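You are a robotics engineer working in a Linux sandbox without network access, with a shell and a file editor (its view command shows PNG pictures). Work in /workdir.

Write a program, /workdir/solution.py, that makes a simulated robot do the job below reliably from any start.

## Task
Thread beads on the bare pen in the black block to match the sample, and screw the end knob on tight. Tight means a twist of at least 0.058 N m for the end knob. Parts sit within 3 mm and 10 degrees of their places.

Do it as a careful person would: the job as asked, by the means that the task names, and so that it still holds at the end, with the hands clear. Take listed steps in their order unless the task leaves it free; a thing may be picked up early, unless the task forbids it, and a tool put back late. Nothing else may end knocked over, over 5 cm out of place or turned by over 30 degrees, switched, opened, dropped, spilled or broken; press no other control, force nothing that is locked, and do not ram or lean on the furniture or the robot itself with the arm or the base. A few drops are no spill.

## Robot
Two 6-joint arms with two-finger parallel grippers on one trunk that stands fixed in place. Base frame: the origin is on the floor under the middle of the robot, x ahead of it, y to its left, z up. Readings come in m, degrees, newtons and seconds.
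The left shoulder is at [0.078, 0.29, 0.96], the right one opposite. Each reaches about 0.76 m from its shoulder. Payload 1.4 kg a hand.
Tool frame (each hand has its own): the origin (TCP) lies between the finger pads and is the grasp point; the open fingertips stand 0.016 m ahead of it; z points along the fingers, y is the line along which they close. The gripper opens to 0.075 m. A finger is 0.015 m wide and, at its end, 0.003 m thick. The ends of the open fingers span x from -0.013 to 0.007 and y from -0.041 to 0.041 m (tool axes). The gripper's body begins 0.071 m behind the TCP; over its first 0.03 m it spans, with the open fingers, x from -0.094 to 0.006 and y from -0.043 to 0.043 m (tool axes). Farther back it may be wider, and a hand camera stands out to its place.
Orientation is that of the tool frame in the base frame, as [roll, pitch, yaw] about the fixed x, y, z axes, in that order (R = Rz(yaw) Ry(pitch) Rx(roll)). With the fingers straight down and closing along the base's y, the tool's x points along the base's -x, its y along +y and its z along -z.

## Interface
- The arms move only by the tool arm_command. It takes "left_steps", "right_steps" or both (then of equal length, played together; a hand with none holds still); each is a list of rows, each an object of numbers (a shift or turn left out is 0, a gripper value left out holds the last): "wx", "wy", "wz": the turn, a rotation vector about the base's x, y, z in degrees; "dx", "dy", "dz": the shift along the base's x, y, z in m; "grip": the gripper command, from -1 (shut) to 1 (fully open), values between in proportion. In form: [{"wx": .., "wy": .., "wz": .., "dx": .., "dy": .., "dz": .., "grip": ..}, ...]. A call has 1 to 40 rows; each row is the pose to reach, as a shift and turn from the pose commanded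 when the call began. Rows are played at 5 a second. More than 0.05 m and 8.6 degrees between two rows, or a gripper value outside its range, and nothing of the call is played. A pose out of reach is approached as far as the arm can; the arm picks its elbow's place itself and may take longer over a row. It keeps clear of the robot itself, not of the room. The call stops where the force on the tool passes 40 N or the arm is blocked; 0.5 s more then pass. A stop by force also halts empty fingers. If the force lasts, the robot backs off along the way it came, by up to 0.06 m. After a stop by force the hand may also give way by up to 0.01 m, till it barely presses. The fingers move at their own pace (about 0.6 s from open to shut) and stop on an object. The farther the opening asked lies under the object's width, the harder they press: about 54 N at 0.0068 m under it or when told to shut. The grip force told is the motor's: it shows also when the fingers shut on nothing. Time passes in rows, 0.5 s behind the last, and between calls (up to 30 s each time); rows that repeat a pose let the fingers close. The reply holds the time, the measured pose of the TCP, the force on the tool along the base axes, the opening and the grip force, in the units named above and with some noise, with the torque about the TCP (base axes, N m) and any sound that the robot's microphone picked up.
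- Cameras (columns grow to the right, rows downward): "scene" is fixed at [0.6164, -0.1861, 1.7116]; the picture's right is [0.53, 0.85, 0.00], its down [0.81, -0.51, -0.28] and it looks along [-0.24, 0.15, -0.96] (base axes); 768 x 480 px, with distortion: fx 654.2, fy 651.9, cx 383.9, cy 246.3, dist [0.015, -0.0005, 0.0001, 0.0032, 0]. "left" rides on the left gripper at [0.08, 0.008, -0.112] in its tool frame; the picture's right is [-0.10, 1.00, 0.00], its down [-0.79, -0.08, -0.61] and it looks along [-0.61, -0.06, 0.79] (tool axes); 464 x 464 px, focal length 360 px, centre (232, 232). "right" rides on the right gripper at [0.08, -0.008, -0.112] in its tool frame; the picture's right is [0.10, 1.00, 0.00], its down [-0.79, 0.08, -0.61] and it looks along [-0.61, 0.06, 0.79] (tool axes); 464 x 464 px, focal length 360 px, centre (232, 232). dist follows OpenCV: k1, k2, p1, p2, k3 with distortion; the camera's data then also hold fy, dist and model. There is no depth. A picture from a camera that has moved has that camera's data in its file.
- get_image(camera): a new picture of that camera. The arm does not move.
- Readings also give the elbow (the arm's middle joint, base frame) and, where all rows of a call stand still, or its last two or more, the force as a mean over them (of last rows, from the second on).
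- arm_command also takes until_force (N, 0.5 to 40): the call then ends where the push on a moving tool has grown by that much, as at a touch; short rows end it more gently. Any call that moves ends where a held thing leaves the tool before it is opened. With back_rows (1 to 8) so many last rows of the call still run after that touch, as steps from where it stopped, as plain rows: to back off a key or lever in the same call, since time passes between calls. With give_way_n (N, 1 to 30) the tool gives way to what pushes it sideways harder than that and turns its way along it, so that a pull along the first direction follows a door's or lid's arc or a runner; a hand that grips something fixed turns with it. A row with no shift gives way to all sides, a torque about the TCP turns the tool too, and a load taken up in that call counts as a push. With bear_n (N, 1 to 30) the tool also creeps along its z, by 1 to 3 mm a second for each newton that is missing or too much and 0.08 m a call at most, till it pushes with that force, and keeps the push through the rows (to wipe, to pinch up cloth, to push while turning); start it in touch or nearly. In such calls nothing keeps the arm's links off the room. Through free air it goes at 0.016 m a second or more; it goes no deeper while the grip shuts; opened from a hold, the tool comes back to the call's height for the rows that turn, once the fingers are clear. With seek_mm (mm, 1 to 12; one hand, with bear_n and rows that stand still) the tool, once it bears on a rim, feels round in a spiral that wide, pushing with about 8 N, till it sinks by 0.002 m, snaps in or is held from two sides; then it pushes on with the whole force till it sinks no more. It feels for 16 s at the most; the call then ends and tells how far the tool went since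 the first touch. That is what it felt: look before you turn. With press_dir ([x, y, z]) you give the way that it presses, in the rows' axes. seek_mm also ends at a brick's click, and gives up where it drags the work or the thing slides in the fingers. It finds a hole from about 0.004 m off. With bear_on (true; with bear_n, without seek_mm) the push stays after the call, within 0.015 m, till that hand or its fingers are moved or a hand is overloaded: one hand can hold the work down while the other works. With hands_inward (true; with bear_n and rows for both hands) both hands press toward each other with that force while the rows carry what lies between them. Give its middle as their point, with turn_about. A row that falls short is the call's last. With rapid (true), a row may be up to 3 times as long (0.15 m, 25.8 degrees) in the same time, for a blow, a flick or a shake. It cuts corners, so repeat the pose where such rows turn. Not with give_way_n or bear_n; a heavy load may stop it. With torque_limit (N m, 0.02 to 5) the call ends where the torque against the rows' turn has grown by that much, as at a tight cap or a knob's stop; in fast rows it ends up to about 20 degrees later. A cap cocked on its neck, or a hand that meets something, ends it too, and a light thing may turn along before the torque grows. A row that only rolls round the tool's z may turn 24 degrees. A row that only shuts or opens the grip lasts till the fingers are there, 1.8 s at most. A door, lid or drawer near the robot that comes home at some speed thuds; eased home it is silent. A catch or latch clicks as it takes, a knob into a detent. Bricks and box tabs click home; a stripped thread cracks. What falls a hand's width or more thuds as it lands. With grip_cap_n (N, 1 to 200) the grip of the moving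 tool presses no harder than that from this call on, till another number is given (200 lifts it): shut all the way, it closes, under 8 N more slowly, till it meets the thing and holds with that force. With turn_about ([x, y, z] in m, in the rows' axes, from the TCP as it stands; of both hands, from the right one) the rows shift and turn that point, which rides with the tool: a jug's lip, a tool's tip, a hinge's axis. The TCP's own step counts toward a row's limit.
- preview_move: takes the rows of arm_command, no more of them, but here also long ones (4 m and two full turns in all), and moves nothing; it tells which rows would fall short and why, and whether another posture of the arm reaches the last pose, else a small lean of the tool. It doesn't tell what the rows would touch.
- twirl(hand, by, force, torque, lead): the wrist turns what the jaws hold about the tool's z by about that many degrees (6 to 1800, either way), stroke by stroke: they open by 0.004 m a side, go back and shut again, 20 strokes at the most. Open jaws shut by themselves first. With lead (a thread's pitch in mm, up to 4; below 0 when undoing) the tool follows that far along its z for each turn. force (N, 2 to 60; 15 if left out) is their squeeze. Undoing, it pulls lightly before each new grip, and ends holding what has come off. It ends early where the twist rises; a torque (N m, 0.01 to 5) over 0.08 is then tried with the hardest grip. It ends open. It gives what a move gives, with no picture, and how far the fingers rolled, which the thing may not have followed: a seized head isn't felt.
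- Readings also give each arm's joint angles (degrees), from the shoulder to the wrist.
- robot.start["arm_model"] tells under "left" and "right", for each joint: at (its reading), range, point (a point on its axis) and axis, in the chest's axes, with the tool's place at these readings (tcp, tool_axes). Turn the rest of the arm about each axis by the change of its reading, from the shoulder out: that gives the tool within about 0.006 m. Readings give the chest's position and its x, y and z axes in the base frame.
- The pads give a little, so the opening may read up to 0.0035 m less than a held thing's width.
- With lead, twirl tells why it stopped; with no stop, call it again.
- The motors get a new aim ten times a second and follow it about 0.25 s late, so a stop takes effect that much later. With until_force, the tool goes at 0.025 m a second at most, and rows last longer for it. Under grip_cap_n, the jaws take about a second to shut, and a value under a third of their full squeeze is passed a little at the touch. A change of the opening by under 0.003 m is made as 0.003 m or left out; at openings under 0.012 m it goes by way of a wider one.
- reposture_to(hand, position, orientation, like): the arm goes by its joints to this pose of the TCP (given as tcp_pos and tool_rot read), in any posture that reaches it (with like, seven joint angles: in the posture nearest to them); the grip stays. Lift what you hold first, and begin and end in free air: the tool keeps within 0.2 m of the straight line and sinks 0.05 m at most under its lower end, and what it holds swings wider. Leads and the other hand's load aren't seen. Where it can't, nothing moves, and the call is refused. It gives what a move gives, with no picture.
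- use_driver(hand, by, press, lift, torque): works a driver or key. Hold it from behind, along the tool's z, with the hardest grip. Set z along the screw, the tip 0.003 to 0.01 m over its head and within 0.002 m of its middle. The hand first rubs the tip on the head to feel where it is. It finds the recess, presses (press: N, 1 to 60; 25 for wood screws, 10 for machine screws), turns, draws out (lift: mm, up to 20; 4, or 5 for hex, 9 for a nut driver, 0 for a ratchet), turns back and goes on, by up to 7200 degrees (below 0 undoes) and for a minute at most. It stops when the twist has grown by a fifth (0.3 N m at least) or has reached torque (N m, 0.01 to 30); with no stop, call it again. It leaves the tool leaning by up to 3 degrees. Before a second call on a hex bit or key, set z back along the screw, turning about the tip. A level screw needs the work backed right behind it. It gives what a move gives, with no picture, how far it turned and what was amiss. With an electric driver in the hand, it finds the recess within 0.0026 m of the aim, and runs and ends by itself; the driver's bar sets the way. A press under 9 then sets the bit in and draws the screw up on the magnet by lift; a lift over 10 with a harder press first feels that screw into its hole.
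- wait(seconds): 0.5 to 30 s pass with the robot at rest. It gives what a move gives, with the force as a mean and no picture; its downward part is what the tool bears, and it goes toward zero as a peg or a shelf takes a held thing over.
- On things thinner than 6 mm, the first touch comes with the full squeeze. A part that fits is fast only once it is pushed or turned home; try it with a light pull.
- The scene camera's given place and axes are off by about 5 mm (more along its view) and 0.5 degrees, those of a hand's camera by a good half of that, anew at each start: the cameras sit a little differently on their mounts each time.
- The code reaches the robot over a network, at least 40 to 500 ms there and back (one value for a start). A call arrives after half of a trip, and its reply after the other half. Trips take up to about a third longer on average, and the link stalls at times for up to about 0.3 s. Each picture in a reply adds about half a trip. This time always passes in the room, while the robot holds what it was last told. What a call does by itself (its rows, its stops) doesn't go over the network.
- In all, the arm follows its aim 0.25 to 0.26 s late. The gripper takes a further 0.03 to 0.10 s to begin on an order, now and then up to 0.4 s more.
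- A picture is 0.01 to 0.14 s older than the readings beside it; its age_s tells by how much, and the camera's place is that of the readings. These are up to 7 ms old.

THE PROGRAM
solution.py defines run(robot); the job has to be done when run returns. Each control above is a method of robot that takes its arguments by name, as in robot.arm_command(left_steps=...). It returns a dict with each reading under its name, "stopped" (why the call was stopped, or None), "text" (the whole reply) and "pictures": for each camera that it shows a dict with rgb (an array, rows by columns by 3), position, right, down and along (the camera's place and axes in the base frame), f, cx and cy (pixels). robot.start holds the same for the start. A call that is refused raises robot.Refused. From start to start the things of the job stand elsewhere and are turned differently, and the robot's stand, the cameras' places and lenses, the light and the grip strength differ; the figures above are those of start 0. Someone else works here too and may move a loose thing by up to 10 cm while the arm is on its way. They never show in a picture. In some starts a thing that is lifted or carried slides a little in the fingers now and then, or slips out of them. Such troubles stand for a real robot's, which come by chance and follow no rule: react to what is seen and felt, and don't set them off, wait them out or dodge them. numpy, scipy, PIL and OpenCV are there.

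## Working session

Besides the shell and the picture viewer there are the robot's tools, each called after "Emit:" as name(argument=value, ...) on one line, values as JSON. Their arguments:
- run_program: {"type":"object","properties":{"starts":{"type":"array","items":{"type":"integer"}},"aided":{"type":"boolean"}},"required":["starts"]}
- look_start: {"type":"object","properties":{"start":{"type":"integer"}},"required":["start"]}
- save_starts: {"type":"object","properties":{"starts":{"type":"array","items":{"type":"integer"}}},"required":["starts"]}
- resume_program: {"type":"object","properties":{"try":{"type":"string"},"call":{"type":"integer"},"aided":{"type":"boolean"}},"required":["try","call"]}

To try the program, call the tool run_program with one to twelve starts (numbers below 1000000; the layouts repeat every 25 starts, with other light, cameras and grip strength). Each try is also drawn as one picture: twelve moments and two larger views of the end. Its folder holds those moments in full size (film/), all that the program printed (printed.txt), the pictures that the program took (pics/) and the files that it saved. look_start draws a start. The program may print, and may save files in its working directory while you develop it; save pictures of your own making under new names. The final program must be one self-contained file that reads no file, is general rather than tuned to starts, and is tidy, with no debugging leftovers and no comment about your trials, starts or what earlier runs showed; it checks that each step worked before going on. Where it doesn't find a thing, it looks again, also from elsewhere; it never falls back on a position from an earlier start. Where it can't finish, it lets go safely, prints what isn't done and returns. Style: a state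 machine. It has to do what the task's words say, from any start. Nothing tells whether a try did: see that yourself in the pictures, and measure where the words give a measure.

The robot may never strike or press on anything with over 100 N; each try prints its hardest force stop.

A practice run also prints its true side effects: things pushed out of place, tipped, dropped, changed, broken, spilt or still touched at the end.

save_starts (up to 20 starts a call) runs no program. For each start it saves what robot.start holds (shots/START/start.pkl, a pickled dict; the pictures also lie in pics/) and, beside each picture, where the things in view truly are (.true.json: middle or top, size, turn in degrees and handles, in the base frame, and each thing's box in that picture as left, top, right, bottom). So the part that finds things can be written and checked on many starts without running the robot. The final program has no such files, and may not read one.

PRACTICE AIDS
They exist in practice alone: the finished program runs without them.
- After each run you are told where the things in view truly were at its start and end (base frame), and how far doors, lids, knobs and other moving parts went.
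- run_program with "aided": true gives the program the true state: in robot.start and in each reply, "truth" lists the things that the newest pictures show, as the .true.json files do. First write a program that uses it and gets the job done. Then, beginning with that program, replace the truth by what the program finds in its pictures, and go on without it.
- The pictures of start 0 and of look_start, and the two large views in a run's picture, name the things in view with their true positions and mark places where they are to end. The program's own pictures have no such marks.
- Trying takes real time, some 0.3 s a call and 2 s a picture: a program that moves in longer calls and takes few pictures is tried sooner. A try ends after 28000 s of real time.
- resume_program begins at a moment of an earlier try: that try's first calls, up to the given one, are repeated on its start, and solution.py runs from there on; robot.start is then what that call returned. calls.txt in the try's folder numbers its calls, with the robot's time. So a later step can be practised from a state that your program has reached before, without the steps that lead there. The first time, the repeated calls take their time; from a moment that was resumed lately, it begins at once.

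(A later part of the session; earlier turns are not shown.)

View /workdir/runs/053_start610/film.png

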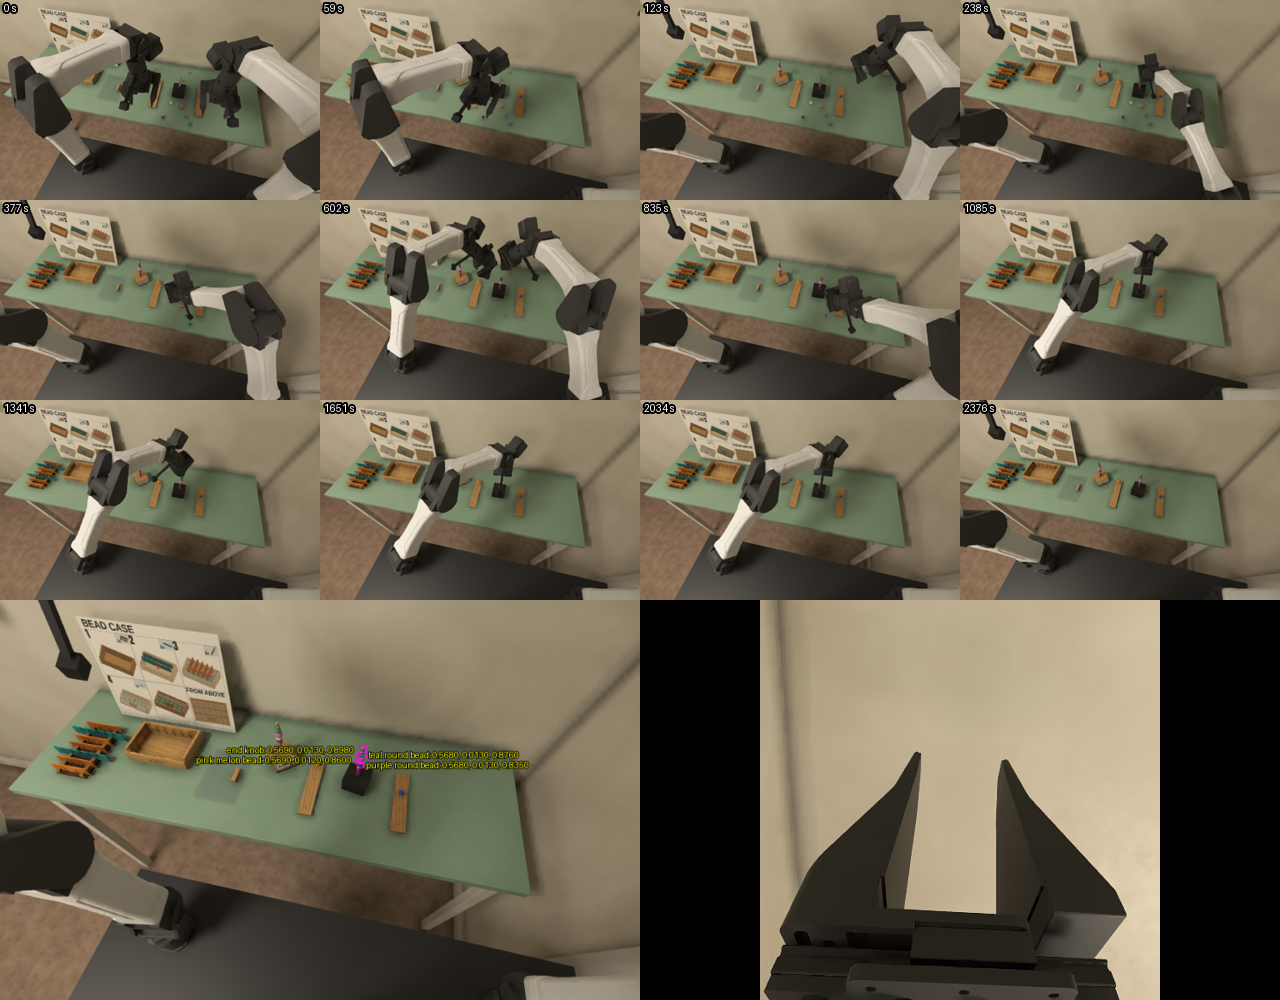

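```bash
cd /workdir && sed -n 420,860p solution.py
```

```text
            rooms = [min(self.gap(arm, q, arm.width) - 0.012, self.ground.room(arm.balls(q, arm.width), self.towers))
                     for q in rise[-1:] + across]
            if min(rooms) > min(0, rooms[0] - 2 * MM):
                return self.follow(arm, rise + across + fall[1:], opening)
        raise Trouble(f"the {arm.name} arm has no free way")

    def land(self, arm, offset, point, level, height):
        """Stop a point of the tool at a place, within a level and a height tolerance if it can.

        Friction makes small steps uneven, so each try comes in briskly from above.
        """
        aim = arm.q + arm.change(point - arm.pose.at(offset))
        run_up = arm.run_up(aim)
        aim += arm.aim - arm.q if arm.landed else -np.sign(run_up) * arm.DRAG
        for attempt in range(7):
            if aim[2] < arm.STRAIGHT:
                raise Trouble(f"a place is out of the {arm.name} arm's reach")
            self.move(arm, [aim + part * run_up for part in (1, 1, 2 / 3, 1 / 3, 0)])
            arm.landed, arm.sense = True, -np.sign(run_up)
            miss = point - arm.pose.at(offset)
            if norm(point - arm.crossing(offset, point[2])) < level and abs(miss[2]) < height:
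                break
            aim = aim + arm.change(miss) * (0.5 if attempt else 0.8)

    def hover(self, arm, offset, point, height, tolerance):
        """Stop at a height over a place, so that sinking leads to it."""
        fall = arm.fall(offset)
        self.land(arm, offset, point + height * fall / fall[2], tolerance, 2.5 * MM)

    def dip(self, arm, angle):
        """Turn the shoulder alone downward; its drag grows with the arm's reach."""
        drag = (0.3 + 1.15 * arm.distance(arm.pose.p)) * DEG
        self.move(arm, [arm.q + np.eye(6)[1] * part * (drag + angle) for part in (0.3, 0.5, 0.7, 0.85, 1)])

    def sink(self, arm, offset, height):
        """Lower a point of the tool to a height, on the line that the shoulder gives it."""
        self.dip(arm, (height - arm.pose.at(offset)[2]) / arm.fall(offset)[2])

    def touch_down(self, arm):
        """Sink until the fingertips rest lightly on what is under them, and return its height."""
        def lowest():
            return arm.pose.at([CORNER, HEEL])[:, 2].min() - abs(arm.pose.R[2, 1]) * arm.width / 2

        for _ in range(7):
            shoulder, height = arm.q[1], lowest()
            self.dip(arm, 0.8 * DEG)
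            if arm.q[1] - shoulder < 0.25 * DEG or height - lowest() < 0.5 * MM:
                return lowest()
        raise Trouble("the fingertips do not meet the table")

    def parking(self, arm):
        """The pose in which an arm waits, clear of the walls."""
        perches = (arm.perch(bearing) for bearing in np.radians([-10, 0, 10, 20]))
        return next((pose for pose in perches if self.ground.room(arm.balls(arm.solve(pose), OPEN)) > 0.04), arm.home())

    def park(self, arm):
        pose = self.parking(arm)
        if norm(arm.pose.p - pose.p) > 0.03:
            self.travel(arm, pose)


def gap_between(first, second):
    return np.min(norm(first[:, None, :3] - second[:, :3]) - first[:, None, 3] - second[:, 3])


# ---------------------------------------------------------------- pictures

class View:
    """A hand camera's picture, in colours relative to the table's green."""

    def __init__(self, arm, picture):
        self.arm, self.q, self.sense = arm, arm.q, arm.sense
        self.read = Pose(arm.read.p, given_camera(picture).R @ arm.given_mount.R.T)
        self.rgb, self.focus = picture["rgb"], picture["f"]
        self.centre = np.array([picture["cx"], picture["cy"]]) - 0.5
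        self.smooth = smooth = cv2.GaussianBlur(self.rgb.astype(np.float32), (0, 0), 0.6) + 1
        hsv = cv2.cvtColor(self.rgb, cv2.COLOR_RGB2HSV)
        green = cv2.inRange(hsv, (36, 30, 60), (80, 150, 255)) > 0
        if green.sum() > 4000 or arm.table_colour is None:
            arm.table_colour = np.median(smooth[green] if green.any() else smooth[0], axis=0)
        self.smooth_table = arm.table_colour
        logs = np.log(smooth / arm.table_colour)
        self.colour = np.dstack([logs[..., 0] - logs[..., 1], logs[..., 2] - logs[..., 1], logs.mean(axis=2)])
        self.table = np.float32((norm(self.colour[..., :2]) < 0.11) & (self.colour[..., 2] > -1.2))
        self.place()

    def place(self):
        self.tool = self.arm.true_pose(self.q, self.sense, self.read)
        self.camera = self.tool.times(self.arm.mount())

    def changed(self, earlier, point):
        """How surely each pixel differs from an earlier picture, matched to this one round a point."""
        pixels = np.dstack(np.indices(self.table.shape)[::-1]) - self.project(point)
        ratio = np.log(self.smooth / np.maximum(sample(earlier.smooth, pixels + earlier.project(point)), 1))
        return np.clip(norm(ratio - np.median(ratio[norm(pixels) < 25], axis=0)) / 0.06 - 1, 0, 1)

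    def mask(self, kind):
        return np.float32(kind.likeness(self.colour))

    def standing(self):
        """How surely each pixel shows something else than the table or a board, lit or in shadow."""
        return np.float32(np.clip(norm(self.colour[..., :2]) / 0.08 - 1, 0, 1) * (1 - WOOD.likeness(self.colour)))

    def project(self, points):
        seen = self.camera.local(points)
        return self.focus * seen[..., :2] / np.maximum(seen[..., 2:], 1e-3) + self.centre

    def pixels(self, length, point):
        """How large a length shows at a point."""
        return length * self.focus / norm(point - self.camera.p)

    def ray(self, pixel):
        slope = (np.asarray(pixel) - self.centre) / self.focus
        return unit(np.concatenate([slope, np.ones_like(slope[..., :1])], axis=-1)) @ self.camera.R.T

    def on_plane(self, pixel, point):
        """Where a pixel's ray meets the upright plane through a point that faces the camera."""
        ray, facing = self.ray(pixel), flat(point - self.camera.p)
        return self.camera.p + ray * (facing @ facing) / (ray @ facing)

    def across(self, point):
        """The level direction that runs across the line of sight to a point."""
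        return unit(np.cross(UP, point - self.camera.p))

    def at_height(self, pixel, height):
        ray = self.ray(pixel)
        return self.camera.p + ray * (height - self.camera.p[2]) / np.minimum(ray[..., 2:], -1e-3)


def sample(image, pixels):
    """The image's values at (rows of) pixels; zero outside it."""
    return cv2.remap(image, pixels.astype(np.float32), None, cv2.INTER_LINEAR)


class Kind:
    """A kind of part: its profile (radius, height about its middle, in mm) and its colour."""

    def __init__(self, name, profile, colour, spread, darkest=-1.6, floors=(0, BOARD)):
        self.name, self.colour, self.spread, self.darkest = name, np.array(colour), np.array(spread), darkest
        self.radius, self.half = np.max(profile, axis=0) * MM
        self.profile = np.array(profile) * MM
        self.levels = TABLE + np.array(floors) + self.half      # where its middle can be at rest
        self.points = np.vstack([radius * heading(a) + height * UP for radius, height in profile
                                 for a in np.arange(24) * np.pi / 12]) * MM

    def oddness(self, colour):
        """How many spreads a hue lies off the kind's own."""
        return norm((colour[..., :2] - self.colour[:2]) / self.spread)

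    def likeness(self, colour):
        near = np.clip(2.5 - 2 * self.oddness(colour), 0, 1)
        return near * np.clip(0.5 + 3 * (colour[..., 2] - self.darkest), 0, 1)


def ball(radius, half):
    return [(np.sqrt(radius ** 2 - z ** 2), z) for z in np.linspace(-half, half, 9)]


ROUND, FACETED = ball(8.4, 7), [(5.7, -5), (8.5, -1.3), (8.5, 1.3), (5.7, 5)]
BEADS = [Kind("gold", [(5, -4), (6.9, -2.5), (6.9, 2.5), (5, 4)], (0.36, -0.75, -0.3), (0.24, 0.33)),
         Kind("purple", ROUND, (0.53, 0.85, -0.4), (0.3, 0.42)),
         Kind("white", FACETED, (0.19, 0.10, 0.4), (0.10, 0.11), -0.45),
         Kind("pink", ball(10.8, 8.5), (0.80, 0.45, 0), (0.3, 0.2)),
         Kind("teal", ROUND, (-0.85, 0.13, -0.45), (0.5, 0.22)),
         Kind("blue", FACETED, (-0.22, 0.76, -0.45), (0.3, 0.38)),
         Kind("yellow", ROUND, (0.38, -1.35, -0.25), (0.25, 0.7))]
KNOB = Kind("knob", [(7, -7.5), (7, 1), (6.4, 1.1), (5.9, 3.5), (4.5, 5.6), (2.4, 7), (0, 7.5)],
            (0.13, 0.10, -0.1), (0.17, 0.07), -0.9)
DOME = Kind("dome", KNOB.profile[1:] / MM, KNOB.colour, KNOB.spread, KNOB.darkest)      # the knob's clearest part
BARREL = Kind("barrel", [(6.5, -14), (6.5, 14)], (1.2, 0.72, -0.3), (0.48, 0.4), -2.2, [BLOCK])
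WOOD = Kind("wood", [(0, 0)], (0.44, -0.3, 0), (0.14, 0.12))
PARTS = BEADS + [KNOB]


def silhouette(view, points, count=64):
    """Evenly spaced pixels on the outline of a convex thing, and their outward normals."""
    hull = cv2.convexHull(view.project(points).astype(np.float32))[:, 0]
    hull = np.vstack([hull, hull[0]])
    along = np.r_[0, np.cumsum(norm(np.diff(hull, axis=0)))]
    marks = np.linspace(0, along[-1], count, endpoint=False)
    rim = np.c_[np.interp(marks, along, hull[:, 0]), np.interp(marks, along, hull[:, 1])]
    tangents = unit(np.roll(rim, -1, axis=0) - np.roll(rim, 1, axis=0))
    return rim, tangents[:, ::-1] * [1, -1]


Fit = namedtuple("Fit", "pixel share")


def fit_outline(view, rim, normals, reach, mask, pull=0):
    """Shift an outline by up to `reach` pixels onto the edges round a mask; `pull` favours small shifts.

    Returns the shift and the share of the outline that was seen.
    """
    step = 0.2
    offsets = np.arange(-1.5 * reach - 4, 1.5 * reach + 4, step)
    strips = rim[:, None] + normals[:, None] * offsets[:, None]

    def beside(image, pixels):
        return sample(image, strips + normals[:, None] * pixels)

    def best_shift(score, around, span):
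        shifts = around + span * np.dstack(np.meshgrid(*[np.linspace(-1, 1, 21)] * 2)).reshape(-1, 2)
        places = np.dstack(np.broadcast_arrays((shifts @ normals.T - offsets[0]) / step, np.arange(len(rim))))
        values = sample(score, places)
        best = np.argmax(values.mean(axis=1) - pull * (norm(shifts - around) / span) ** 2)
        return shifts[best], values[best]

    outer, inner = beside(view.smooth, 0.7), beside(view.smooth, -0.7)
    edge = norm(outer - inner) / (0.05 * norm(outer + inner + view.smooth_table))
    depths = np.array([0.7, 1.5, 2.5]) * np.clip(np.ptp(rim[:, 0]) / 28, 1, 2)
    inside, outside = [np.mean([beside(np.float32(mask), way) for way in side * depths], axis=0) for side in (-1, 1)]
    outside = np.maximum(outside, 0)
    score = 0.6 * np.maximum(inside, 0) * edge / (1 + edge) + 0.4 * (inside - outside)
    shift, values = best_shift(score, np.zeros(2), reach)
    window = np.ones((1, round(3 / step)))
    crest = (edge / (0.3 + cv2.dilate(edge, window))) ** 2
    shift, _ = best_shift(crest * cv2.dilate(np.maximum(inside - outside, 0), window), shift, 2.5)
    return Fit(shift, np.mean(values > 0.15))


def trace(view, kind, centre, reach, mask=None):
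    """Find the pixel of a part's middle within `reach` pixels of where `centre` shows.

    The mask tells how much each pixel may belong to the part; by default its colour does.
    """
    rim, normals = silhouette(view, centre + kind.points)
    if kind is BARREL:                  # beads may hide its top
        shows = normals @ unit(view.project(centre + MM * UP) - view.project(centre)) < 0.5
        rim, normals = rim[shows], normals[shows]
    fit = fit_outline(view, rim, normals, reach, view.mask(kind) if mask is None else mask)
    return fit._replace(pixel=view.project(centre) + fit.pixel)


def beyond(pixels, rim):
    """Which pixels lie outside an outline."""
    return np.array([cv2.pointPolygonTest(np.float32(rim), pixel, True) < -1 for pixel in pixels.tolist()])


def find_held(view, plate, arm, kind, part):
    """How far from `part` a view shows what the other arm holds: the fingers first, then the part in them.

    The plate is the same view without the hand.
    """
    fingers = [arm.pose.at((FINGER_END + [0, arm.width / 2, 0]) * [1, side, 1]) for side in (-1, 1)]
    fingers.sort(key=lambda finger: norm(finger[0] - view.camera.p))
    (near, out_near), (far, out_far) = [silhouette(view, finger) for finger in fingers]
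    rim, out = silhouette(view, part + kind.points)
    onward = unit(view.project(arm.pose.at(CORNER)) - view.project(arm.pose.at([-5 * MM, 0, 0])))
    normals = np.vstack([out_near, out_far])
    shows = np.r_[beyond(near, far), beyond(far, near) & beyond(far, rim)] & (normals @ onward > -0.5)
    face = np.median(sample(view.colour, (0.7 * near.mean(axis=0) + 0.3 * near)[None])[0], axis=0)
    new, odd = view.changed(plate, part - 15 * MM * UP), view.colour - face
    dark = new * np.clip(1.8 - 4 * odd[..., 2], 0, 1) * np.clip(3 - 10 * norm(odd[..., :2]), 0, 1)
    hand = fit_outline(view, np.vstack([near, far])[shows], normals[shows], view.pixels(6 * MM, part), dark)
    like, shows = view.mask(kind), beyond(rim, near)
    mask = like * new - 0.5 * (1 - like) * (1 - new)
    fit, wide = [fit_outline(view, rim[shows] + hand.pixel, out[shows], view.pixels(reach, part), mask, pull)
                 for reach, pull in ((4 * MM, 0.25), (10 * MM, 0))]
    if wide.share > fit.share + 0.3:    # it has slid in the fingers
        fit = wide
    if hand.share + fit.share < 0.7:
        raise Trouble(f"the {view.arm.name} camera does not show the {kind.name} in the fingers")
    return view.on_plane(view.project(part) + hand.pixel + fit.pixel, part) - part


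Sighting = namedtuple("Sighting", "view kind pixel share colour wood")


def examine(view, kind, centre, reach, mask):
    """Fit a standing part's outline; take its hue, and the brightness of its rim against the ground's."""
    pixel, share = trace(view, kind, centre, reach, mask)
    rim = silhouette(view, centre + kind.points)[0] - view.project(centre)
    rings = sample(view.colour, pixel + np.multiply.outer([0.3, 0.45, 0.6, 0.75, 1.6], rim))
    colour = np.median(rings[:3], axis=(0, 1))
    colour[2] = np.median(rings[3, :, 2]) - np.percentile(rings[4, :, 2], 65)
    return Sighting(view, kind, pixel, share, colour, WOOD.likeness(rings[4]).mean())


def spot(views, kind):
    """Whatever in some views looks like a standing part of one kind."""
    found = []
    for view in views:
        mask = view.mask(kind)
        _, _, stats, middles = cv2.connectedComponentsWithStats(np.uint8(cv2.GaussianBlur(mask, (0, 0), 1.2) > 0.35))
        for label in np.flatnonzero(stats[1:, 4] >= 12) + 1:
            centre = view.at_height(middles[label], kind.levels[0])
            if not 0.06 < norm(centre - view.camera.p) < 0.9:
                continue
            rim = silhouette(view, centre + kind.points)[0]
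            area, size = cv2.contourArea(rim.astype(np.float32)), np.ptp(rim, axis=0)
            if 0.2 < stats[label, 4] / area < 1.8 and np.all(stats[label, 2:4] <= 1.35 * size + 3):
                found.append(examine(view, kind, centre, 2 + 0.2 * size.max(), mask))
    return [each for each in found if each.share > 0.35]


def looks_like(kind, colour, share):
    nearest = min(PARTS, key=lambda each: norm((colour - each.colour) * [1, 1, 0.5]))
    if kind is KNOB:                    # its side mirrors the table, which spoils its hue and its outline
        return nearest is kind and kind.oddness(colour) < 1.2
    return kind is BARREL or (nearest is kind and kind.oddness(colour) < 1 and share > 0.55)


class Thing:
    """A part that was found: its kind and the place of its middle."""

    def __init__(self, kind, place, sightings=()):
        self.kind, self.place, self.sightings = kind, place, sightings
        self.raised = place[2] > kind.levels[0] + BOARD / 2


def gather(sightings, kind, gate, least=3):
    """The things on which at least so many sightings of one kind agree within `gate` pixels."""
    things = []
    if len(sightings) < least:
        return things
    places = np.array([s.view.at_height(s.pixel, level) for level in kind.levels for s in sightings])
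    votes = np.maximum(1 - np.transpose([norm(s.view.project(places) - s.pixel) / gate for s in sightings]) ** 2, 0)
    while True:
        best = votes.sum(axis=1).argmax()
        members = np.flatnonzero(votes[best])
        if len(members) < least:
            return things
        votes[:, members] = 0
        agreed = [sightings[i] for i in members]
        if looks_like(kind, np.median([s.colour for s in agreed], axis=0), np.median([s.share for s in agreed])):
            on_table = np.median([s.wood for s in agreed]) < 0.2
            things.append(Thing(kind, meet(agreed, kind.levels[0] if on_table else places[best, 2]), agreed))


def meet(sightings, height, slack=0.01 * MM):
    """The point within about `slack` of a height that lies nearest to the sightings' rays."""
    weight = (0.1 * DEG / slack) ** 2
    normal, pull = np.diag([0, 0, weight]), weight * height * UP
    for s in sightings:
        ray, eye = s.view.ray(s.pixel), s.view.camera.p
        across = (np.eye(3) - np.outer(ray, ray)) / norm(s.view.at_height(s.pixel, height) - eye) ** 2
        normal, pull = normal + across, pull + across @ eye
    return np.linalg.solve(normal, pull)


def seen_empty(views, place):
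    """In how many views there is only table at a place."""
    return sum(sample(view.table, view.project(place)[None, None]).item() > 0.9 for view in views)


def take_stock(views):
    """All the things that the views agree on, the best seen first, one to a place."""
    found = [thing for kind in PARTS + [BARREL]
             for thing in gather(spot(views, kind), kind, 3.5 if kind in BEADS else 6)]
    things = []
    for thing in sorted(found, key=lambda each: -sum(s.share for s in each.sightings)):
        own = sum(all(norm(s.view.project(other.place) - s.pixel) > s.view.pixels(other.kind.radius, other.place)
                      for other in things) for s in thing.sightings)
        if (own > max(2, 2 * seen_empty(views, thing.place))
                and all(norm(flat(thing.place - other.place)) > (0.05 if other.kind is BARREL else 0.014)
                        for other in things)):
            things.append(thing)
    return things


def find_rod(views, foot, tip, lowest, reach):
    """How far across some like views the rod's tip lies from `tip`, and how clearly the rod shows."""
    side, offsets = views[0].across(tip), np.arange(-reach, reach, 0.1 * MM)
    part = (np.arange(lowest, tip[2] - 1.5 * MM, 0.5 * MM)[:, None, None] - foot[2]) / (tip[2] - foot[2])
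    flank = ROD + 2.2 / views[0].pixels(1, tip)

    def ridges(view, start):
        lines = start + part * (tip - start + offsets[:, None] * side)
        left, *inner, right = [sample(view.smooth, view.project(lines + way * side)) / norm(view.smooth_table)
                               for way in (-flank, *np.linspace(-ROD, ROD, 7), flank)]
        ridge = np.mean([np.minimum(np.minimum(norm(each - left), norm(each - right)), 0.15) for each in inner], axis=0)
        return np.mean(ridge - 0.3 * np.minimum(norm(left - right), 0.2), axis=0)

    scores = [[ridges(view, foot + shift * MM * side) for view in views] for shift in range(-3, 4)]
    score = np.mean(scores, axis=1).max(axis=0)
    return offsets[score.argmax()], score.max()


def match(views, kind, centre):
    """How much the side of a threaded part that faces each view has the kind's colour."""
    heights = np.linspace(-0.7, 0.7, 6) * kind.half
    radii = np.interp(heights, kind.profile[:, 1], kind.profile[:, 0])
    scores = []
    for view in views:
        facing = np.array([heading(azimuth_of(view.camera.p - centre) + a) for a in np.linspace(-0.5, 0.5, 5)])
        points = centre + radii[:, None, None] * facing + heights[:, None, None] * UP
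        scores.append(kind.likeness(sample(view.colour, view.project(points))).mean())
    return np.mean(scores)


def read_stack(views, barrel):
    """The beads on a finished pen from the collar up, each with how well it matches."""
    length = round((TIP - COLLAR) / MM)
    scores = {(kind, foot): match(views, kind, flat(barrel) + (COLLAR + foot * MM + kind.half) * UP)
              for kind in BEADS for foot in range(-3, length)}
    stacks = []
    for start in range(-3, 4):
        best = {start: (0.0, [])}
        for foot in range(start, length):
            for kind in BEADS if foot in best else []:
                height, (total, stack) = round(2 * kind.half / MM), best[foot]
                if total + scores[kind, foot] * height > best.get(foot + height, (-1,))[0]:
                    best[foot + height] = (total + scores[kind, foot] * height, stack + [(kind, scores[kind, foot])])
        stacks += [(total / (top - start), stack) for top, (total, stack) in best.items()
                   if length - 11 <= top - start <= length - 3]
    return max(stacks, key=lambda each: each[0])[1]


# ---------------------------------------------------------------- calibration

def find_fingertips(arm, views):
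    """Place the open fingertips, which stay dark in all of an arm's views, in its camera's frame."""
    zoom, reach = 4, 30
    brightest = np.max([view.colour[..., 2] for view in views], axis=0)
    span = np.array([0, OPEN / 2 + 1.6 * MM, 0])
    rays = []
    for tip in (CORNER - span, CORNER + span):
        seen = arm.given_mount.local(tip)
        grid = np.dstack(np.meshgrid(*[np.arange(-reach, reach, 1 / zoom)] * 2))
        grid += views[0].focus * seen[:2] / seen[2] + views[0].centre
        patch = np.exp(sample(brightest, grid))
        dark = patch < np.mean(np.percentile(patch, [4, 70]))
        labels = cv2.connectedComponents(dark.astype(np.uint8))[1]
        finger = grid[labels == 1 + np.bincount(labels[-1], minlength=2)[1:].argmax()]
        if len(finger) < 100:
            raise Trouble(f"the {arm.name} camera does not show its fingertips")
        top = finger[:, 1].min()
        pixel = [finger[finger[:, 1] < top + 3, 0].mean(), top]
        rays.append(np.r_[(pixel - views[0].centre) / views[0].focus, 1])
    depths = np.linalg.lstsq(np.c_[-rays[0], rays[1]], 2 * span @ arm.given_mount.R, rcond=None)[0]
    arm.tips = depths @ rays / 2


def adjust(arms, points, slack, sightings, noise):
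    """Fit the arms' errors and the points to sightings (view, point's number, pixel).

    The points stay within about `slack` (x, y, z each) of where they are given.
    """
    views = {view for view, _, _ in sightings}
    count = len(Arm.SPREAD)
    expected = np.r_[np.tile(Arm.EXPECTED, len(arms)), points.ravel()]
```

Emit:
run_program(starts=[612,613,614,615,616,617,618,619,620,621,622,623])

```text
start 612: the program ran to its end; ended at 2729 s after 1122 calls; force stops 0; side effects: none; picture: runs/054_start612/film.png
truly, at the start (base frame, m): gold spacer bead middle [0.221, -0.375, 0.744], turned -118.0 degrees; purple round bead middle [0.299, -0.249, 0.747], turned -26.0 degrees; white faceted bead middle [0.357, -0.409, 0.755], turned -130.0 degrees; pink melon bead middle [0.497, -0.348, 0.748], turned 24.0 degrees; teal round bead middle [0.352, -0.289, 0.747], turned 77.0 degrees; gold spacer bead middle [0.536, -0.061, 0.744], turned -76.0 degrees; end knob middle [0.355, -0.19, 0.748], turned 61.0 degrees; pin board middle [0.325, -0.353, 0.747], turned -135.0 degrees; blue faceted bead middle [0.343, -0.371, 0.755], turned -135.0 degrees; bare pen middle [0.439, -0.284, 0.822], turned -135.0 degrees; pen block middle [0.439, -0.284, 0.764], turned -135.0 degrees; pin board middle [0.508, -0.169, 0.747], turned -135.0 degrees; yellow round bead middle [0.564, -0.224, 0.757], turned -135.0 degrees
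truly, at the end (base frame, m): gold spacer bead middle [0.445, -0.284, 0.887], turned -22.0 degrees; purple round bead middle [0.444, -0.284, 0.835], turned -34.0 degrees; white faceted bead middle [0.445, -0.284, 0.847], turned -29.0 degrees; pink melon bead middle [0.445, -0.284, 0.86], turned 82.0 degrees; teal round bead middle [0.445, -0.284, 0.876], turned 77.0 degrees; gold spacer bead middle [0.444, -0.284, 0.824], turned -37.0 degrees; end knob middle [0.445, -0.284, 0.898], turned -13.0 degrees
sample: gold, purple, white, pink, teal, gold, knob
align: the gold did not go onto the rod
the gold is on the rod
the purple is on the rod
pick: the white is no longer where it was
choose: no white is in view
choose: no white is in view
the white is on the rod
the pink is on the rod
pick: the teal is no longer where it was
the teal is on the rod
the gold is on the rod
the knob is on the rod
the knob's twist is 0.016 N m
the knob's twist is 0.021 N m
the knob's twist is 0.043 N m
the knob's twist is 0.053 N m
the knob's twist is 0.062 N m
the knob's twist is 0.060 N m
the knob's twist is 0.062 N m
the knob's twist is 0.054 N m
the knob's twist is 0.071 N m
the knob's twist is 0.076 N m
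done: the beads match the sample and the knob is tight

start 613: the program ran to its end; ended at 2017 s after 897 calls; force stops 0; side effects: none; picture: runs/054_start613/film.png
truly, at the start (base frame, m): purple round bead middle [0.381, -0.073, 0.747], turned 55.0 degrees; white faceted bead middle [0.43, -0.034, 0.745], turned 94.0 degrees; pink melon bead middle [0.623, -0.112, 0.748], turned 12.0 degrees; teal round bead middle [0.389, 0.025, 0.747], turned 72.0 degrees; gold spacer bead middle [0.461, 0.037, 0.744], turned 102.0 degrees; end knob middle [0.326, -0.06, 0.748], turned -46.0 degrees; bare pen middle [0.511, -0.04, 0.822], turned -90.0 degrees; pin board middle [0.479, -0.17, 0.747], turned -90.0 degrees; pin board middle [0.479, 0.09, 0.747], turned -90.0 degrees; blue faceted bead middle [0.505, -0.17, 0.755], turned -90.0 degrees; pen block middle [0.511, -0.04, 0.764], turned -90.0 degrees; yellow round bead middle [0.557, 0.09, 0.757], turned -90.0 degrees; sliding lid middle [0.466, 0.362, 0.749], turned 0.0 degrees; sample stand middle [0.64, 0.119, 0.823], turned -73.0 degrees
truly, at the end (base frame, m): purple round bead middle [0.51, -0.032, 0.835], turned 30.0 degrees; white faceted bead middle [0.51, -0.032, 0.847], turned 60.0 degrees; pink melon bead middle [0.51, -0.032, 0.86], turned 31.0 degrees; teal round bead middle [0.511, -0.032, 0.876], turned 31.0 degrees; gold spacer bead middle [0.51, -0.032, 0.824], turned 107.0 degrees; end knob middle [0.51, -0.032, 0.898], turned 174.0 degrees
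sample: gold, purple, white, pink, teal, gold, knob
the gold is on the rod
the purple is on the rod
the white is on the rod
the pink is on the rod
the teal is on the rod
the gold is on the rod
the knob is on the rod
the knob's twist is 0.019 N m
the knob's twist is 0.026 N m
the knob's twist is 0.049 N m
the knob's twist is 0.052 N m
the knob's twist is 0.069 N m
the knob's twist is 0.077 N m
the knob's twist is 0.059 N m
the knob's twist is 0.090 N m
verify: the pen does not look like the sample
done: the beads match the sample and the knob is tight

start 614: the program ran to its end; ended at 2161 s after 861 calls; force stops 0; side effects: none; picture: runs/054_start614/film.png
truly, at the start (base frame, m): gold spacer bead middle [0.416, 0.077, 0.744], turned -61.0 degrees; purple round bead middle [0.332, 0.029, 0.747], turned -67.0 degrees; white faceted bead middle [0.616, 0.015, 0.745], turned 6.0 degrees; pink melon bead middle [0.342, -0.056, 0.748], turned -136.0 degrees; teal round bead middle [0.376, 0.058, 0.747], turned -34.0 degrees; gold spacer bead middle [0.3, -0.09, 0.744], turned 33.0 degrees; end knob middle [0.463, -0.068, 0.748], turned -118.0 degrees; pin board middle [0.429, -0.12, 0.747], turned -90.0 degrees; pin board middle [0.429, 0.14, 0.747], turned -90.0 degrees; blue faceted bead middle [0.455, -0.12, 0.755], turned -90.0 degrees; bare pen middle [0.461, 0.01, 0.822], turned -90.0 degrees; yellow round bead middle [0.507, 0.14, 0.757], turned -90.0 degrees; pen block middle [0.461, 0.01, 0.764], turned -90.0 degrees; sliding lid middle [0.416, 0.412, 0.749], turned 0.0 degrees; sample stand middle [0.599, 0.208, 0.823], turned -66.0 degrees
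truly, at the end (base frame, m): gold spacer bead middle [0.462, 0.009, 0.824], turned -91.0 degrees; purple round bead middle [0.462, 0.009, 0.835], turned -84.0 degrees; white faceted bead middle [0.462, 0.009, 0.847], turned -32.0 degrees; pink melon bead middle [0.462, 0.009, 0.86], turned -148.0 degrees; teal round bead middle [0.462, 0.009, 0.876], turned -60.0 degrees; gold spacer bead middle [0.462, 0.009, 0.887], turned 28.0 degrees; end knob middle [0.462, 0.009, 0.898], turned 124.0 degrees
sample: gold, purple, white, pink, teal, gold, knob
the gold is on the rod
the purple is on the rod
the white is on the rod
the pink is on the rod
the teal is on the rod
the gold is on the rod
the knob is on the rod
the knob's twist is 0.054 N m
the knob's twist is 0.046 N m
the knob's twist is 0.061 N m
the knob's twist is 0.066 N m
the knob's twist is 0.082 N m
the knob's twist is 0.079 N m
done: the beads match the sample and the knob is tight

start 615: the program ran to its end; ended at 1874 s after 779 calls; force stops 0; side effects: none; picture: runs/054_start615/film.png
truly, at the start (base frame, m): gold spacer bead middle [0.222, -0.398, 0.744], turned 16.0 degrees; purple round bead middle [0.55, -0.292, 0.747], turned -154.0 degrees; white faceted bead middle [0.307, -0.207, 0.745], turned 103.0 degrees; pink melon bead middle [0.371, -0.24, 0.748], turned -25.0 degrees; teal round bead middle [0.386, -0.329, 0.747], turned -18.0 degrees; gold spacer bead middle [0.474, -0.376, 0.744], turned 161.0 degrees; end knob middle [0.513, -0.044, 0.748], turned 65.0 degrees; blue faceted bead middle [0.343, -0.371, 0.755], turned -135.0 degrees; bare pen middle [0.439, -0.284, 0.822], turned -135.0 degrees; pin board middle [0.324, -0.353, 0.747], turned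 -135.0 degrees; pen block middle [0.439, -0.284, 0.764], turned -135.0 degrees; pin board middle [0.508, -0.169, 0.747], turned -135.0 degrees; yellow round bead middle [0.564, -0.224, 0.757], turned -135.0 degrees
truly, at the end (base frame, m): gold spacer bead middle [0.44, -0.284, 0.887], turned 103.0 degrees; purple round bead middle [0.441, -0.284, 0.835], turned -109.0 degrees; white faceted bead middle [0.441, -0.284, 0.847], turned 115.0 degrees; pink melon bead middle [0.441, -0.284, 0.86], turned 27.0 degrees; teal round bead middle [0.441, -0.284, 0.876], turned 38.0 degrees; gold spacer bead middle [0.44, -0.284, 0.824], turned -143.0 degrees; end knob middle [0.44, -0.284, 0.898], turned 5.0 degrees
sample: gold, purple, white, pink, teal, gold, knob
the gold is on the rod
the purple is on the rod
the white is on the rod
the pink is on the rod
the teal is on the rod
the gold is on the rod
the knob is on the rod
the knob's twist is 0.045 N m
the knob's twist is 0.044 N m
the knob's twist is 0.071 N m
the knob's twist is 0.081 N m
done: the beads match the sample and the knob is tight

start 616: the program ran to its end; ended at 2205 s after 856 calls; force stops 0; side effects: none; picture: runs/054_start616/film.png
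truly, at the start (base frame, m): gold spacer bead middle [0.341, -0.453, 0.744], turned 149.0 degrees; purple round bead middle [0.388, -0.083, 0.747], turned 160.0 degrees; white faceted bead middle [0.262, -0.203, 0.745], turned 21.0 degrees; pink melon bead middle [0.53, -0.315, 0.748], turned 20.0 degrees; teal round bead middle [0.474, -0.372, 0.747], turned 17.0 degrees; gold spacer bead middle [0.56, -0.061, 0.744], turned -46.0 degrees; end knob middle [0.378, -0.177, 0.748], turned -179.0 degrees; blue faceted bead middle [0.343, -0.371, 0.755], turned -135.0 degrees; pin board middle [0.324, -0.353, 0.747], turned -135.0 degrees; bare pen middle [0.439, -0.284, 0.822], turned -135.0 degrees; pen block middle [0.439, -0.284, 0.764], turned -135.0 degrees; pin board middle [0.508, -0.169, 0.747], turned -135.0 degrees; yellow round bead middle [0.564, -0.224, 0.757], turned -135.0 degrees; sample stand middle [0.635, -0.164, 0.823], turned -146.0 degrees
truly, at the end (base frame, m): gold spacer bead middle [0.441, -0.284, 0.887], turned -114.0 degrees; purple round bead middle [0.441, -0.284, 0.835], turned -174.0 degrees; white faceted bead middle [0.441, -0.284, 0.847], turned 4.0 degrees; pink melon bead middle [0.441, -0.284, 0.86], turned 74.0 degrees; teal round bead middle [0.441, -0.284, 0.876], turned 56.0 degrees; gold spacer bead middle [0.441, -0.284, 0.824], turned -7.0 degrees; end knob middle [0.441, -0.284, 0.898], turned 113.0 degrees
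sample: gold, purple, white, pink, teal, gold, knob
the gold is on the rod
the purple is on the rod
the white is on the rod
the pink is on the rod
the teal is on the rod
the gold is on the rod
the knob is on the rod
the knob's twist is 0.026 N m
the knob's twist is 0.042 N m
the knob's twist is 0.058 N m
the knob's twist is 0.074 N m
the knob's twist is 0.076 N m
the knob's twist is 0.059 N m
done: the beads match the sample and the knob is tight

start 617: the program ran to its end; ended at 2321 s after 973 calls; force stops 0; side effects: none; picture: runs/054_start617/film.png
truly, at the start (base frame, m): gold spacer bead middle [0.494, 0.131, 0.744], turned -143.0 degrees; purple round bead middle [0.62, 0.134, 0.747], turned -54.0 degrees; white faceted bead middle [0.448, 0.077, 0.745], turned -22.0 degrees; pink melon bead middle [0.469, 0.274, 0.748], turned 37.0 degrees; teal round bead middle [0.522, -0.098, 0.747], turned 75.0 degrees; gold spacer bead middle [0.645, 0.054, 0.744], turned 49.0 degrees; end knob middle [0.491, -0.191, 0.748], turned -168.0 degrees; sliding lid middle [0.516, 0.462, 0.749], turned 0.0 degrees; pin board middle [0.547, -0.06, 0.747], turned -93.0 degrees; blue faceted bead middle [0.573, -0.061, 0.755], turned -93.0 degrees; bare pen middle [0.561, 0.06, 0.822], turned -90.0 degrees; pen block middle [0.561, 0.06, 0.764], turned -90.0 degrees
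truly, at the end (base frame, m): gold spacer bead middle [0.563, 0.06, 0.824], turned 144.0 degrees; purple round bead middle [0.563, 0.06, 0.835], turned -119.0 degrees; white faceted bead middle [0.563, 0.06, 0.847], turned -68.0 degrees; pink melon bead middle [0.563, 0.06, 0.86], turned -35.0 degrees; teal round bead middle [0.563, 0.06, 0.876], turned 34.0 degrees; gold spacer bead middle [0.563, 0.06, 0.887], turned 41.0 degrees; end knob middle [0.563, 0.06, 0.898], turned 156.0 degrees
sample: gold, purple, white, pink, teal, gold, knob
the gold is on the rod
pick: the purple is no longer where it was
the purple is on the rod
the white is on the rod
the pink is on the rod
the teal is on the rod
pick: the fingers do not get to the part
the gold is on the rod
the knob is on the rod
the knob's twist is 0.010 N m
the knob's twist is 0.003 N m
the knob's twist is 0.031 N m
the knob's twist is 0.018 N m
the knob's twist is 0.053 N m
the knob's twist is 0.060 N m
the knob's twist is 0.074 N m
the knob's twist is 0.091 N m
done: the beads match the sample and the knob is tight

start 618: the program ran to its end; ended at 2108 s after 841 calls; force stops 0; side effects: none; picture: runs/054_start618/film.png
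truly, at the start (base frame, m): gold spacer bead middle [0.251, 0.059, 0.744], turned -167.0 degrees; purple round bead middle [0.313, 0.276, 0.747], turned 62.0 degrees; white faceted bead middle [0.325, -0.019, 0.745], turned 130.0 degrees; pink melon bead middle [0.379, 0.215, 0.748], turned -34.0 degrees; teal round bead middle [0.329, 0.024, 0.747], turned 31.0 degrees; gold spacer bead middle [0.358, -0.073, 0.744], turned -4.0 degrees; end knob middle [0.264, -0.043, 0.748], turned 151.0 degrees; pin board middle [0.429, -0.12, 0.747], turned -90.0 degrees; blue faceted bead middle [0.455, -0.12, 0.755], turned -90.0 degrees; bare pen middle [0.461, 0.01, 0.822], turned -90.0 degrees; pin board middle [0.429, 0.14, 0.747], turned -90.0 degrees; pen block middle [0.461, 0.01, 0.764], turned -90.0 degrees; yellow round bead middle [0.507, 0.14, 0.757], turned -90.0 degrees; sample stand middle [0.47, 0.264, 0.823], turned -56.0 degrees; sliding lid middle [0.416, 0.412, 0.749], turned 0.0 degrees
truly, at the end (base frame, m): gold spacer bead middle [0.463, 0.01, 0.824], turned 173.0 degrees; purple round bead middle [0.463, 0.01, 0.835], turned 6.0 degrees; white faceted bead middle [0.463, 0.01, 0.847], turned 133.0 degrees; pink melon bead middle [0.463, 0.01, 0.86], turned -44.0 degrees; teal round bead middle [0.463, 0.01, 0.876], turned 28.0 degrees; gold spacer bead middle [0.463, 0.01, 0.887], turned -4.0 degrees; end knob middle [0.464, 0.01, 0.898], turned 63.0 degrees
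sample: gold, purple, white, pink, teal, gold, knob
the gold is on the rod
pick: the purple is no longer where it was
the purple is on the rod
the white is on the rod
the pink is on the rod
the teal is on the rod
the gold is on the rod
the knob is on the rod
the knob's twist is 0.057 N m
the knob's twist is 0.067 N m
the knob's twist is 0.055 N m
the knob's twist is 0.076 N m
the knob's twist is 0.074 N m
done: the beads match the sample and the knob is tight

start 619: the program ran to its end; ended at 1949 s after 827 calls; force stops 0; side effects: none; picture: runs/054_start619/film.png
truly, at the start (base frame, m): gold spacer bead middle [0.531, 0.067, 0.744], turned -38.0 degrees; purple round bead middle [0.594, 0.107, 0.747], turned 108.0 degrees; white faceted bead middle [0.314, 0.0, 0.745], turned -133.0 degrees; pink melon bead middle [0.524, 0.111, 0.748], turned -144.0 degrees; teal round bead middle [0.388, -0.011, 0.747], turned -55.0 degrees; gold spacer bead middle [0.414, -0.12, 0.744], turned 148.0 degrees; end knob middle [0.356, 0.29, 0.748], turned 157.0 degrees; pin board middle [0.379, 0.19, 0.747], turned -90.0 degrees; pin board middle [0.379, -0.07, 0.747], turned -90.0 degrees; blue faceted bead middle [0.405, -0.07, 0.755], turned -90.0 degrees; yellow round bead middle [0.457, 0.19, 0.757], turned -90.0 degrees; bare pen middle [0.411, 0.06, 0.822], turned -90.0 degrees; sample stand middle [0.482, 0.299, 0.823], turned -101.0 degrees; pen block middle [0.411, 0.06, 0.764], turned -90.0 degrees; sliding lid middle [0.366, 0.462, 0.749], turned 0.0 degrees
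truly, at the end (base frame, m): gold spacer bead middle [0.412, 0.059, 0.824], turned -16.0 degrees; purple round bead middle [0.412, 0.059, 0.835], turned 67.0 degrees; white faceted bead middle [0.412, 0.059, 0.847], turned -123.0 degrees; pink melon bead middle [0.412, 0.059, 0.86], turned 177.0 degrees; teal round bead middle [0.412, 0.059, 0.876], turned -41.0 degrees; gold spacer bead middle [0.412, 0.059, 0.887], turned 132.0 degrees; end knob middle [0.412, 0.059, 0.898], turned 22.0 degrees
sample: gold, purple, white, pink, teal, gold, knob
the gold is on the rod
the purple is on the rod
the white is on the rod
the pink is on the rod
the teal is on the rod
the gold is on the rod
the knob is on the rod
the knob's twist is 0.008 N m
the knob's twist is 0.034 N m
the knob's twist is 0.042 N m
the knob's twist is 0.068 N m
the knob's twist is 0.078 N m
the knob's twist is 0.083 N m
done: the beads match the sample and the knob is tight

start 620: the program ran to its end; ended at 2413 s after 957 calls; force stops 0; side effects: none; picture: runs/054_start620/film.png
truly, at the start (base frame, m): gold spacer bead middle [0.431, -0.081, 0.754], turned -118.0 degrees; purple round bead middle [0.281, 0.049, 0.747], turned 118.0 degrees; white faceted bead middle [0.404, -0.017, 0.745], turned 146.0 degrees; pink melon bead middle [0.285, -0.046, 0.748], turned -10.0 degrees; teal round bead middle [0.327, -0.165, 0.747], turned 99.0 degrees; gold spacer bead middle [0.389, 0.052, 0.744], turned 127.0 degrees; end knob middle [0.534, 0.085, 0.748], turned 165.0 degrees; bare pen middle [0.461, 0.06, 0.822], turned -90.0 degrees; pen block middle [0.461, 0.06, 0.764], turned -90.0 degrees; pin board middle [0.429, 0.19, 0.747], turned -90.0 degrees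; sample stand middle [0.431, 0.29, 0.823], turned -59.0 degrees; yellow round bead middle [0.507, 0.19, 0.757], turned -90.0 degrees; pin board middle [0.508, -0.116, 0.747], turned -107.0 degrees; blue faceted bead middle [0.532, -0.124, 0.755], turned -107.0 degrees; sliding lid middle [0.416, 0.462, 0.749], turned 0.0 degrees
truly, at the end (base frame, m): gold spacer bead middle [0.463, 0.059, 0.824], turned -132.0 degrees; purple round bead middle [0.463, 0.059, 0.835], turned 126.0 degrees; white faceted bead middle [0.463, 0.06, 0.847], turned 131.0 degrees; pink melon bead middle [0.463, 0.06, 0.86], turned -15.0 degrees; teal round bead middle [0.463, 0.06, 0.876], turned 94.0 degrees; gold spacer bead middle [0.463, 0.06, 0.887], turned 96.0 degrees; end knob middle [0.463, 0.06, 0.898], turned 105.0 degrees
sample: gold, purple, white, pink, teal, gold, knob
the gold is on the rod
the purple is on the rod
the white is on the rod
the pink is on the rod
the teal is on the rod
the gold is on the rod
the knob is on the rod
the knob's twist is 0.031 N m
the knob's twist is 0.046 N m
the knob's twist is 0.061 N m
the knob's twist is 0.061 N m
the knob's twist is 0.073 N m
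the knob's twist is 0.051 N m
the knob's twist is 0.075 N m
done: the beads match the sample and the knob is tight

start 621: the program ran to its end; ended at 2244 s after 889 calls; force stops 0; side effects: none; picture: runs/054_start621/film.png
truly, at the start (base frame, m): gold spacer bead middle [0.287, -0.019, 0.744], turned 92.0 degrees; purple round bead middle [0.256, -0.091, 0.747], turned 107.0 degrees; white faceted bead middle [0.499, -0.058, 0.745], turned 7.0 degrees; pink melon bead middle [0.334, -0.021, 0.748], turned -160.0 degrees; teal round bead middle [0.395, -0.112, 0.747], turned -9.0 degrees; gold spacer bead middle [0.252, -0.215, 0.744], turned 47.0 degrees; end knob middle [0.292, -0.053, 0.748], turned -100.0 degrees; bare pen middle [0.411, -0.04, 0.822], turned -90.0 degrees; blue faceted bead middle [0.405, -0.17, 0.755], turned -90.0 degrees; pin board middle [0.379, -0.17, 0.747], turned -90.0 degrees; pin board middle [0.379, 0.09, 0.747], turned -90.0 degrees; pen block middle [0.411, -0.04, 0.764], turned -90.0 degrees; yellow round bead middle [0.457, 0.09, 0.757], turned -90.0 degrees; sample stand middle [0.543, 0.19, 0.823], turned -32.0 degrees; sliding lid middle [0.366, 0.362, 0.749], turned 0.0 degrees
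truly, at the end (base frame, m): gold spacer bead middle [0.413, -0.038, 0.824], turned 87.0 degrees; purple round bead middle [0.413, -0.038, 0.835], turned 110.0 degrees; white faceted bead middle [0.413, -0.038, 0.847], turned -23.0 degrees; pink melon bead middle [0.413, -0.038, 0.86], turned 177.0 degrees; teal round bead middle [0.413, -0.039, 0.876], turned -22.0 degrees; gold spacer bead middle [0.413, -0.039, 0.887], turned 69.0 degrees; end knob middle [0.413, -0.038, 0.898], turned 165.0 degrees
sample: gold, purple, white, pink, teal, gold, knob
the gold is on the rod
the purple is on the rod
the white is on the rod
the pink is on the rod
the teal is on the rod
the gold is on the rod
the knob is on the rod
the knob's twist is 0.010 N m
the knob's twist is 0.045 N m
the knob's twist is 0.052 N m
the knob's twist is 0.047 N m
the knob's twist is 0.061 N m
the knob's twist is 0.077 N m
the knob's twist is 0.064 N m
the knob's twist is 0.078 N m
done: the beads match the sample and the knob is tight

start 622: the program ran to its end; ended at 793 s after 293 calls; force stops 0; side effects: bp knob is still touched; picture: runs/054_start622/film.png
truly, at the start (base frame, m): gold spacer bead middle [0.324, -0.051, 0.744], turned -6.0 degrees; purple round bead middle [0.335, -0.206, 0.747], turned 160.0 degrees; white faceted bead middle [0.63, -0.024, 0.745], turned -167.0 degrees; pink melon bead middle [0.448, 0.083, 0.748], turned 177.0 degrees; teal round bead middle [0.613, -0.201, 0.747], turned 67.0 degrees; gold spacer bead middle [0.323, -0.001, 0.744], turned -48.0 degrees; end knob middle [0.272, -0.188, 0.748], turned -120.0 degrees; bare pen middle [0.461, 0.01, 0.822], turned -90.0 degrees; pin board middle [0.429, 0.14, 0.747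], turned -90.0 degrees; pen block middle [0.461, 0.01, 0.764], turned -90.0 degrees; pin board middle [0.429, -0.12, 0.747], turned -90.0 degrees; blue faceted bead middle [0.455, -0.12, 0.755], turned -90.0 degrees; yellow round bead middle [0.507, 0.14, 0.757], turned -90.0 degrees; sample stand middle [0.531, 0.244, 0.823], turned -85.0 degrees; sliding lid middle [0.416, 0.412, 0.749], turned 0.0 degrees
truly, at the end (base frame, m): gold spacer bead middle [0.459, 0.007, 0.887], turned 6.0 degrees; purple round bead middle [0.46, 0.008, 0.835], turned 165.0 degrees; white faceted bead middle [0.46, 0.008, 0.847], turned -135.0 degrees; pink melon bead middle [0.459, 0.008, 0.86], turned -160.0 degrees; teal round bead middle [0.459, 0.007, 0.876], turned 116.0 degrees; gold spacer bead middle [0.46, 0.009, 0.824], turned -40.0 degrees; end knob middle [0.456, 0.009, 0.908], turned -109.0 degrees; bare pen middle [0.46, 0.009, 0.822], turned -90.0 degrees; pen block middle [0.461, 0.01, 0.764], turned -90.0 degrees; blue faceted bead middle [0.455, -0.12, 0.755], turned -90.0 degrees; pin board middle [0.429, -0.12, 0.747], turned -90.0 degrees; yellow round bead middle [0.507, 0.14, 0.757], turned -90.0 degrees; pin board middle [0.429, 0.14, 0.747], turned -90.0 degrees; sample stand middle [0.531, 0.244, 0.823], turned -85.0 degrees; sliding lid middle [0.416, 0.412, 0.749], turned 0.0 degrees
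sample: gold, purple, white, pink, teal, gold, knob
the gold is on the rod
the purple is on the rod
the white is on the rod
the pink is on the rod
the teal is on the rod
the gold is on the rod
align: the knob did not go onto the rod
recover: it found no way there; nothing moved
recover: it found no way there; nothing moved
recover: it found no way there; nothing moved
recover: it found no way there; nothing moved
recover: it found no way there; nothing moved
recover: it found no way there; nothing moved
recover: it found no way there; nothing moved
recover: it found no way there; nothing moved
recover: it found no way there; nothing moved
finish: it found no way there; nothing moved
finish: it found no way there; nothing moved
not done: threading the knob, tightening the knob, the check against the sample

start 623: the program ran to its end; ended at 2118 s after 917 calls; force stops 0; side effects: none; picture: runs/054_start623/film.png
truly, at the start (base frame, m): gold spacer bead middle [0.467, 0.161, 0.744], turned 156.0 degrees; purple round bead middle [0.548, 0.211, 0.747], turned 56.0 degrees; white faceted bead middle [0.431, -0.087, 0.745], turned -147.0 degrees; pink melon bead middle [0.428, 0.121, 0.748], turned 150.0 degrees; teal round bead middle [0.5, 0.353, 0.747], turned 84.0 degrees; gold spacer bead middle [0.586, 0.043, 0.744], turned -161.0 degrees; end knob middle [0.705, -0.036, 0.748], turned -112.0 degrees; pin board middle [0.529, -0.02, 0.747], turned -90.0 degrees; sliding lid middle [0.516, 0.512, 0.749], turned 0.0 degrees; blue faceted bead middle [0.555, -0.02, 0.755], turned -90.0 degrees; bare pen middle [0.561, 0.11, 0.822], turned -90.0 degrees; pen block middle [0.561, 0.11, 0.764], turned -90.0 degrees
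truly, at the end (base frame, m): gold spacer bead middle [0.563, 0.109, 0.824], turned 99.0 degrees; purple round bead middle [0.563, 0.109, 0.835], turned 71.0 degrees; white faceted bead middle [0.563, 0.11, 0.847], turned -169.0 degrees; pink melon bead middle [0.563, 0.109, 0.86], turned 98.0 degrees; teal round bead middle [0.563, 0.109, 0.876], turned -2.0 degrees; gold spacer bead middle [0.563, 0.11, 0.887], turned -162.0 degrees; end knob middle [0.563, 0.11, 0.898], turned -156.0 degrees
sample: gold, purple, white, pink, teal, gold, knob
align: the gold did not go onto the rod
the gold is on the rod
the purple is on the rod
pick: the fingers do not hold the white
the white is on the rod
the pink is on the rod
the teal is on the rod
the gold is on the rod
the knob is on the rod
the knob's twist is 0.006 N m
the knob's twist is 0.008 N m
the knob's twist is 0.037 N m
the knob's twist is 0.042 N m
the knob's twist is 0.070 N m
the knob's twist is 0.072 N m
the knob's twist is 0.082 N m
done: the beads match the sample and the knob is tight
```

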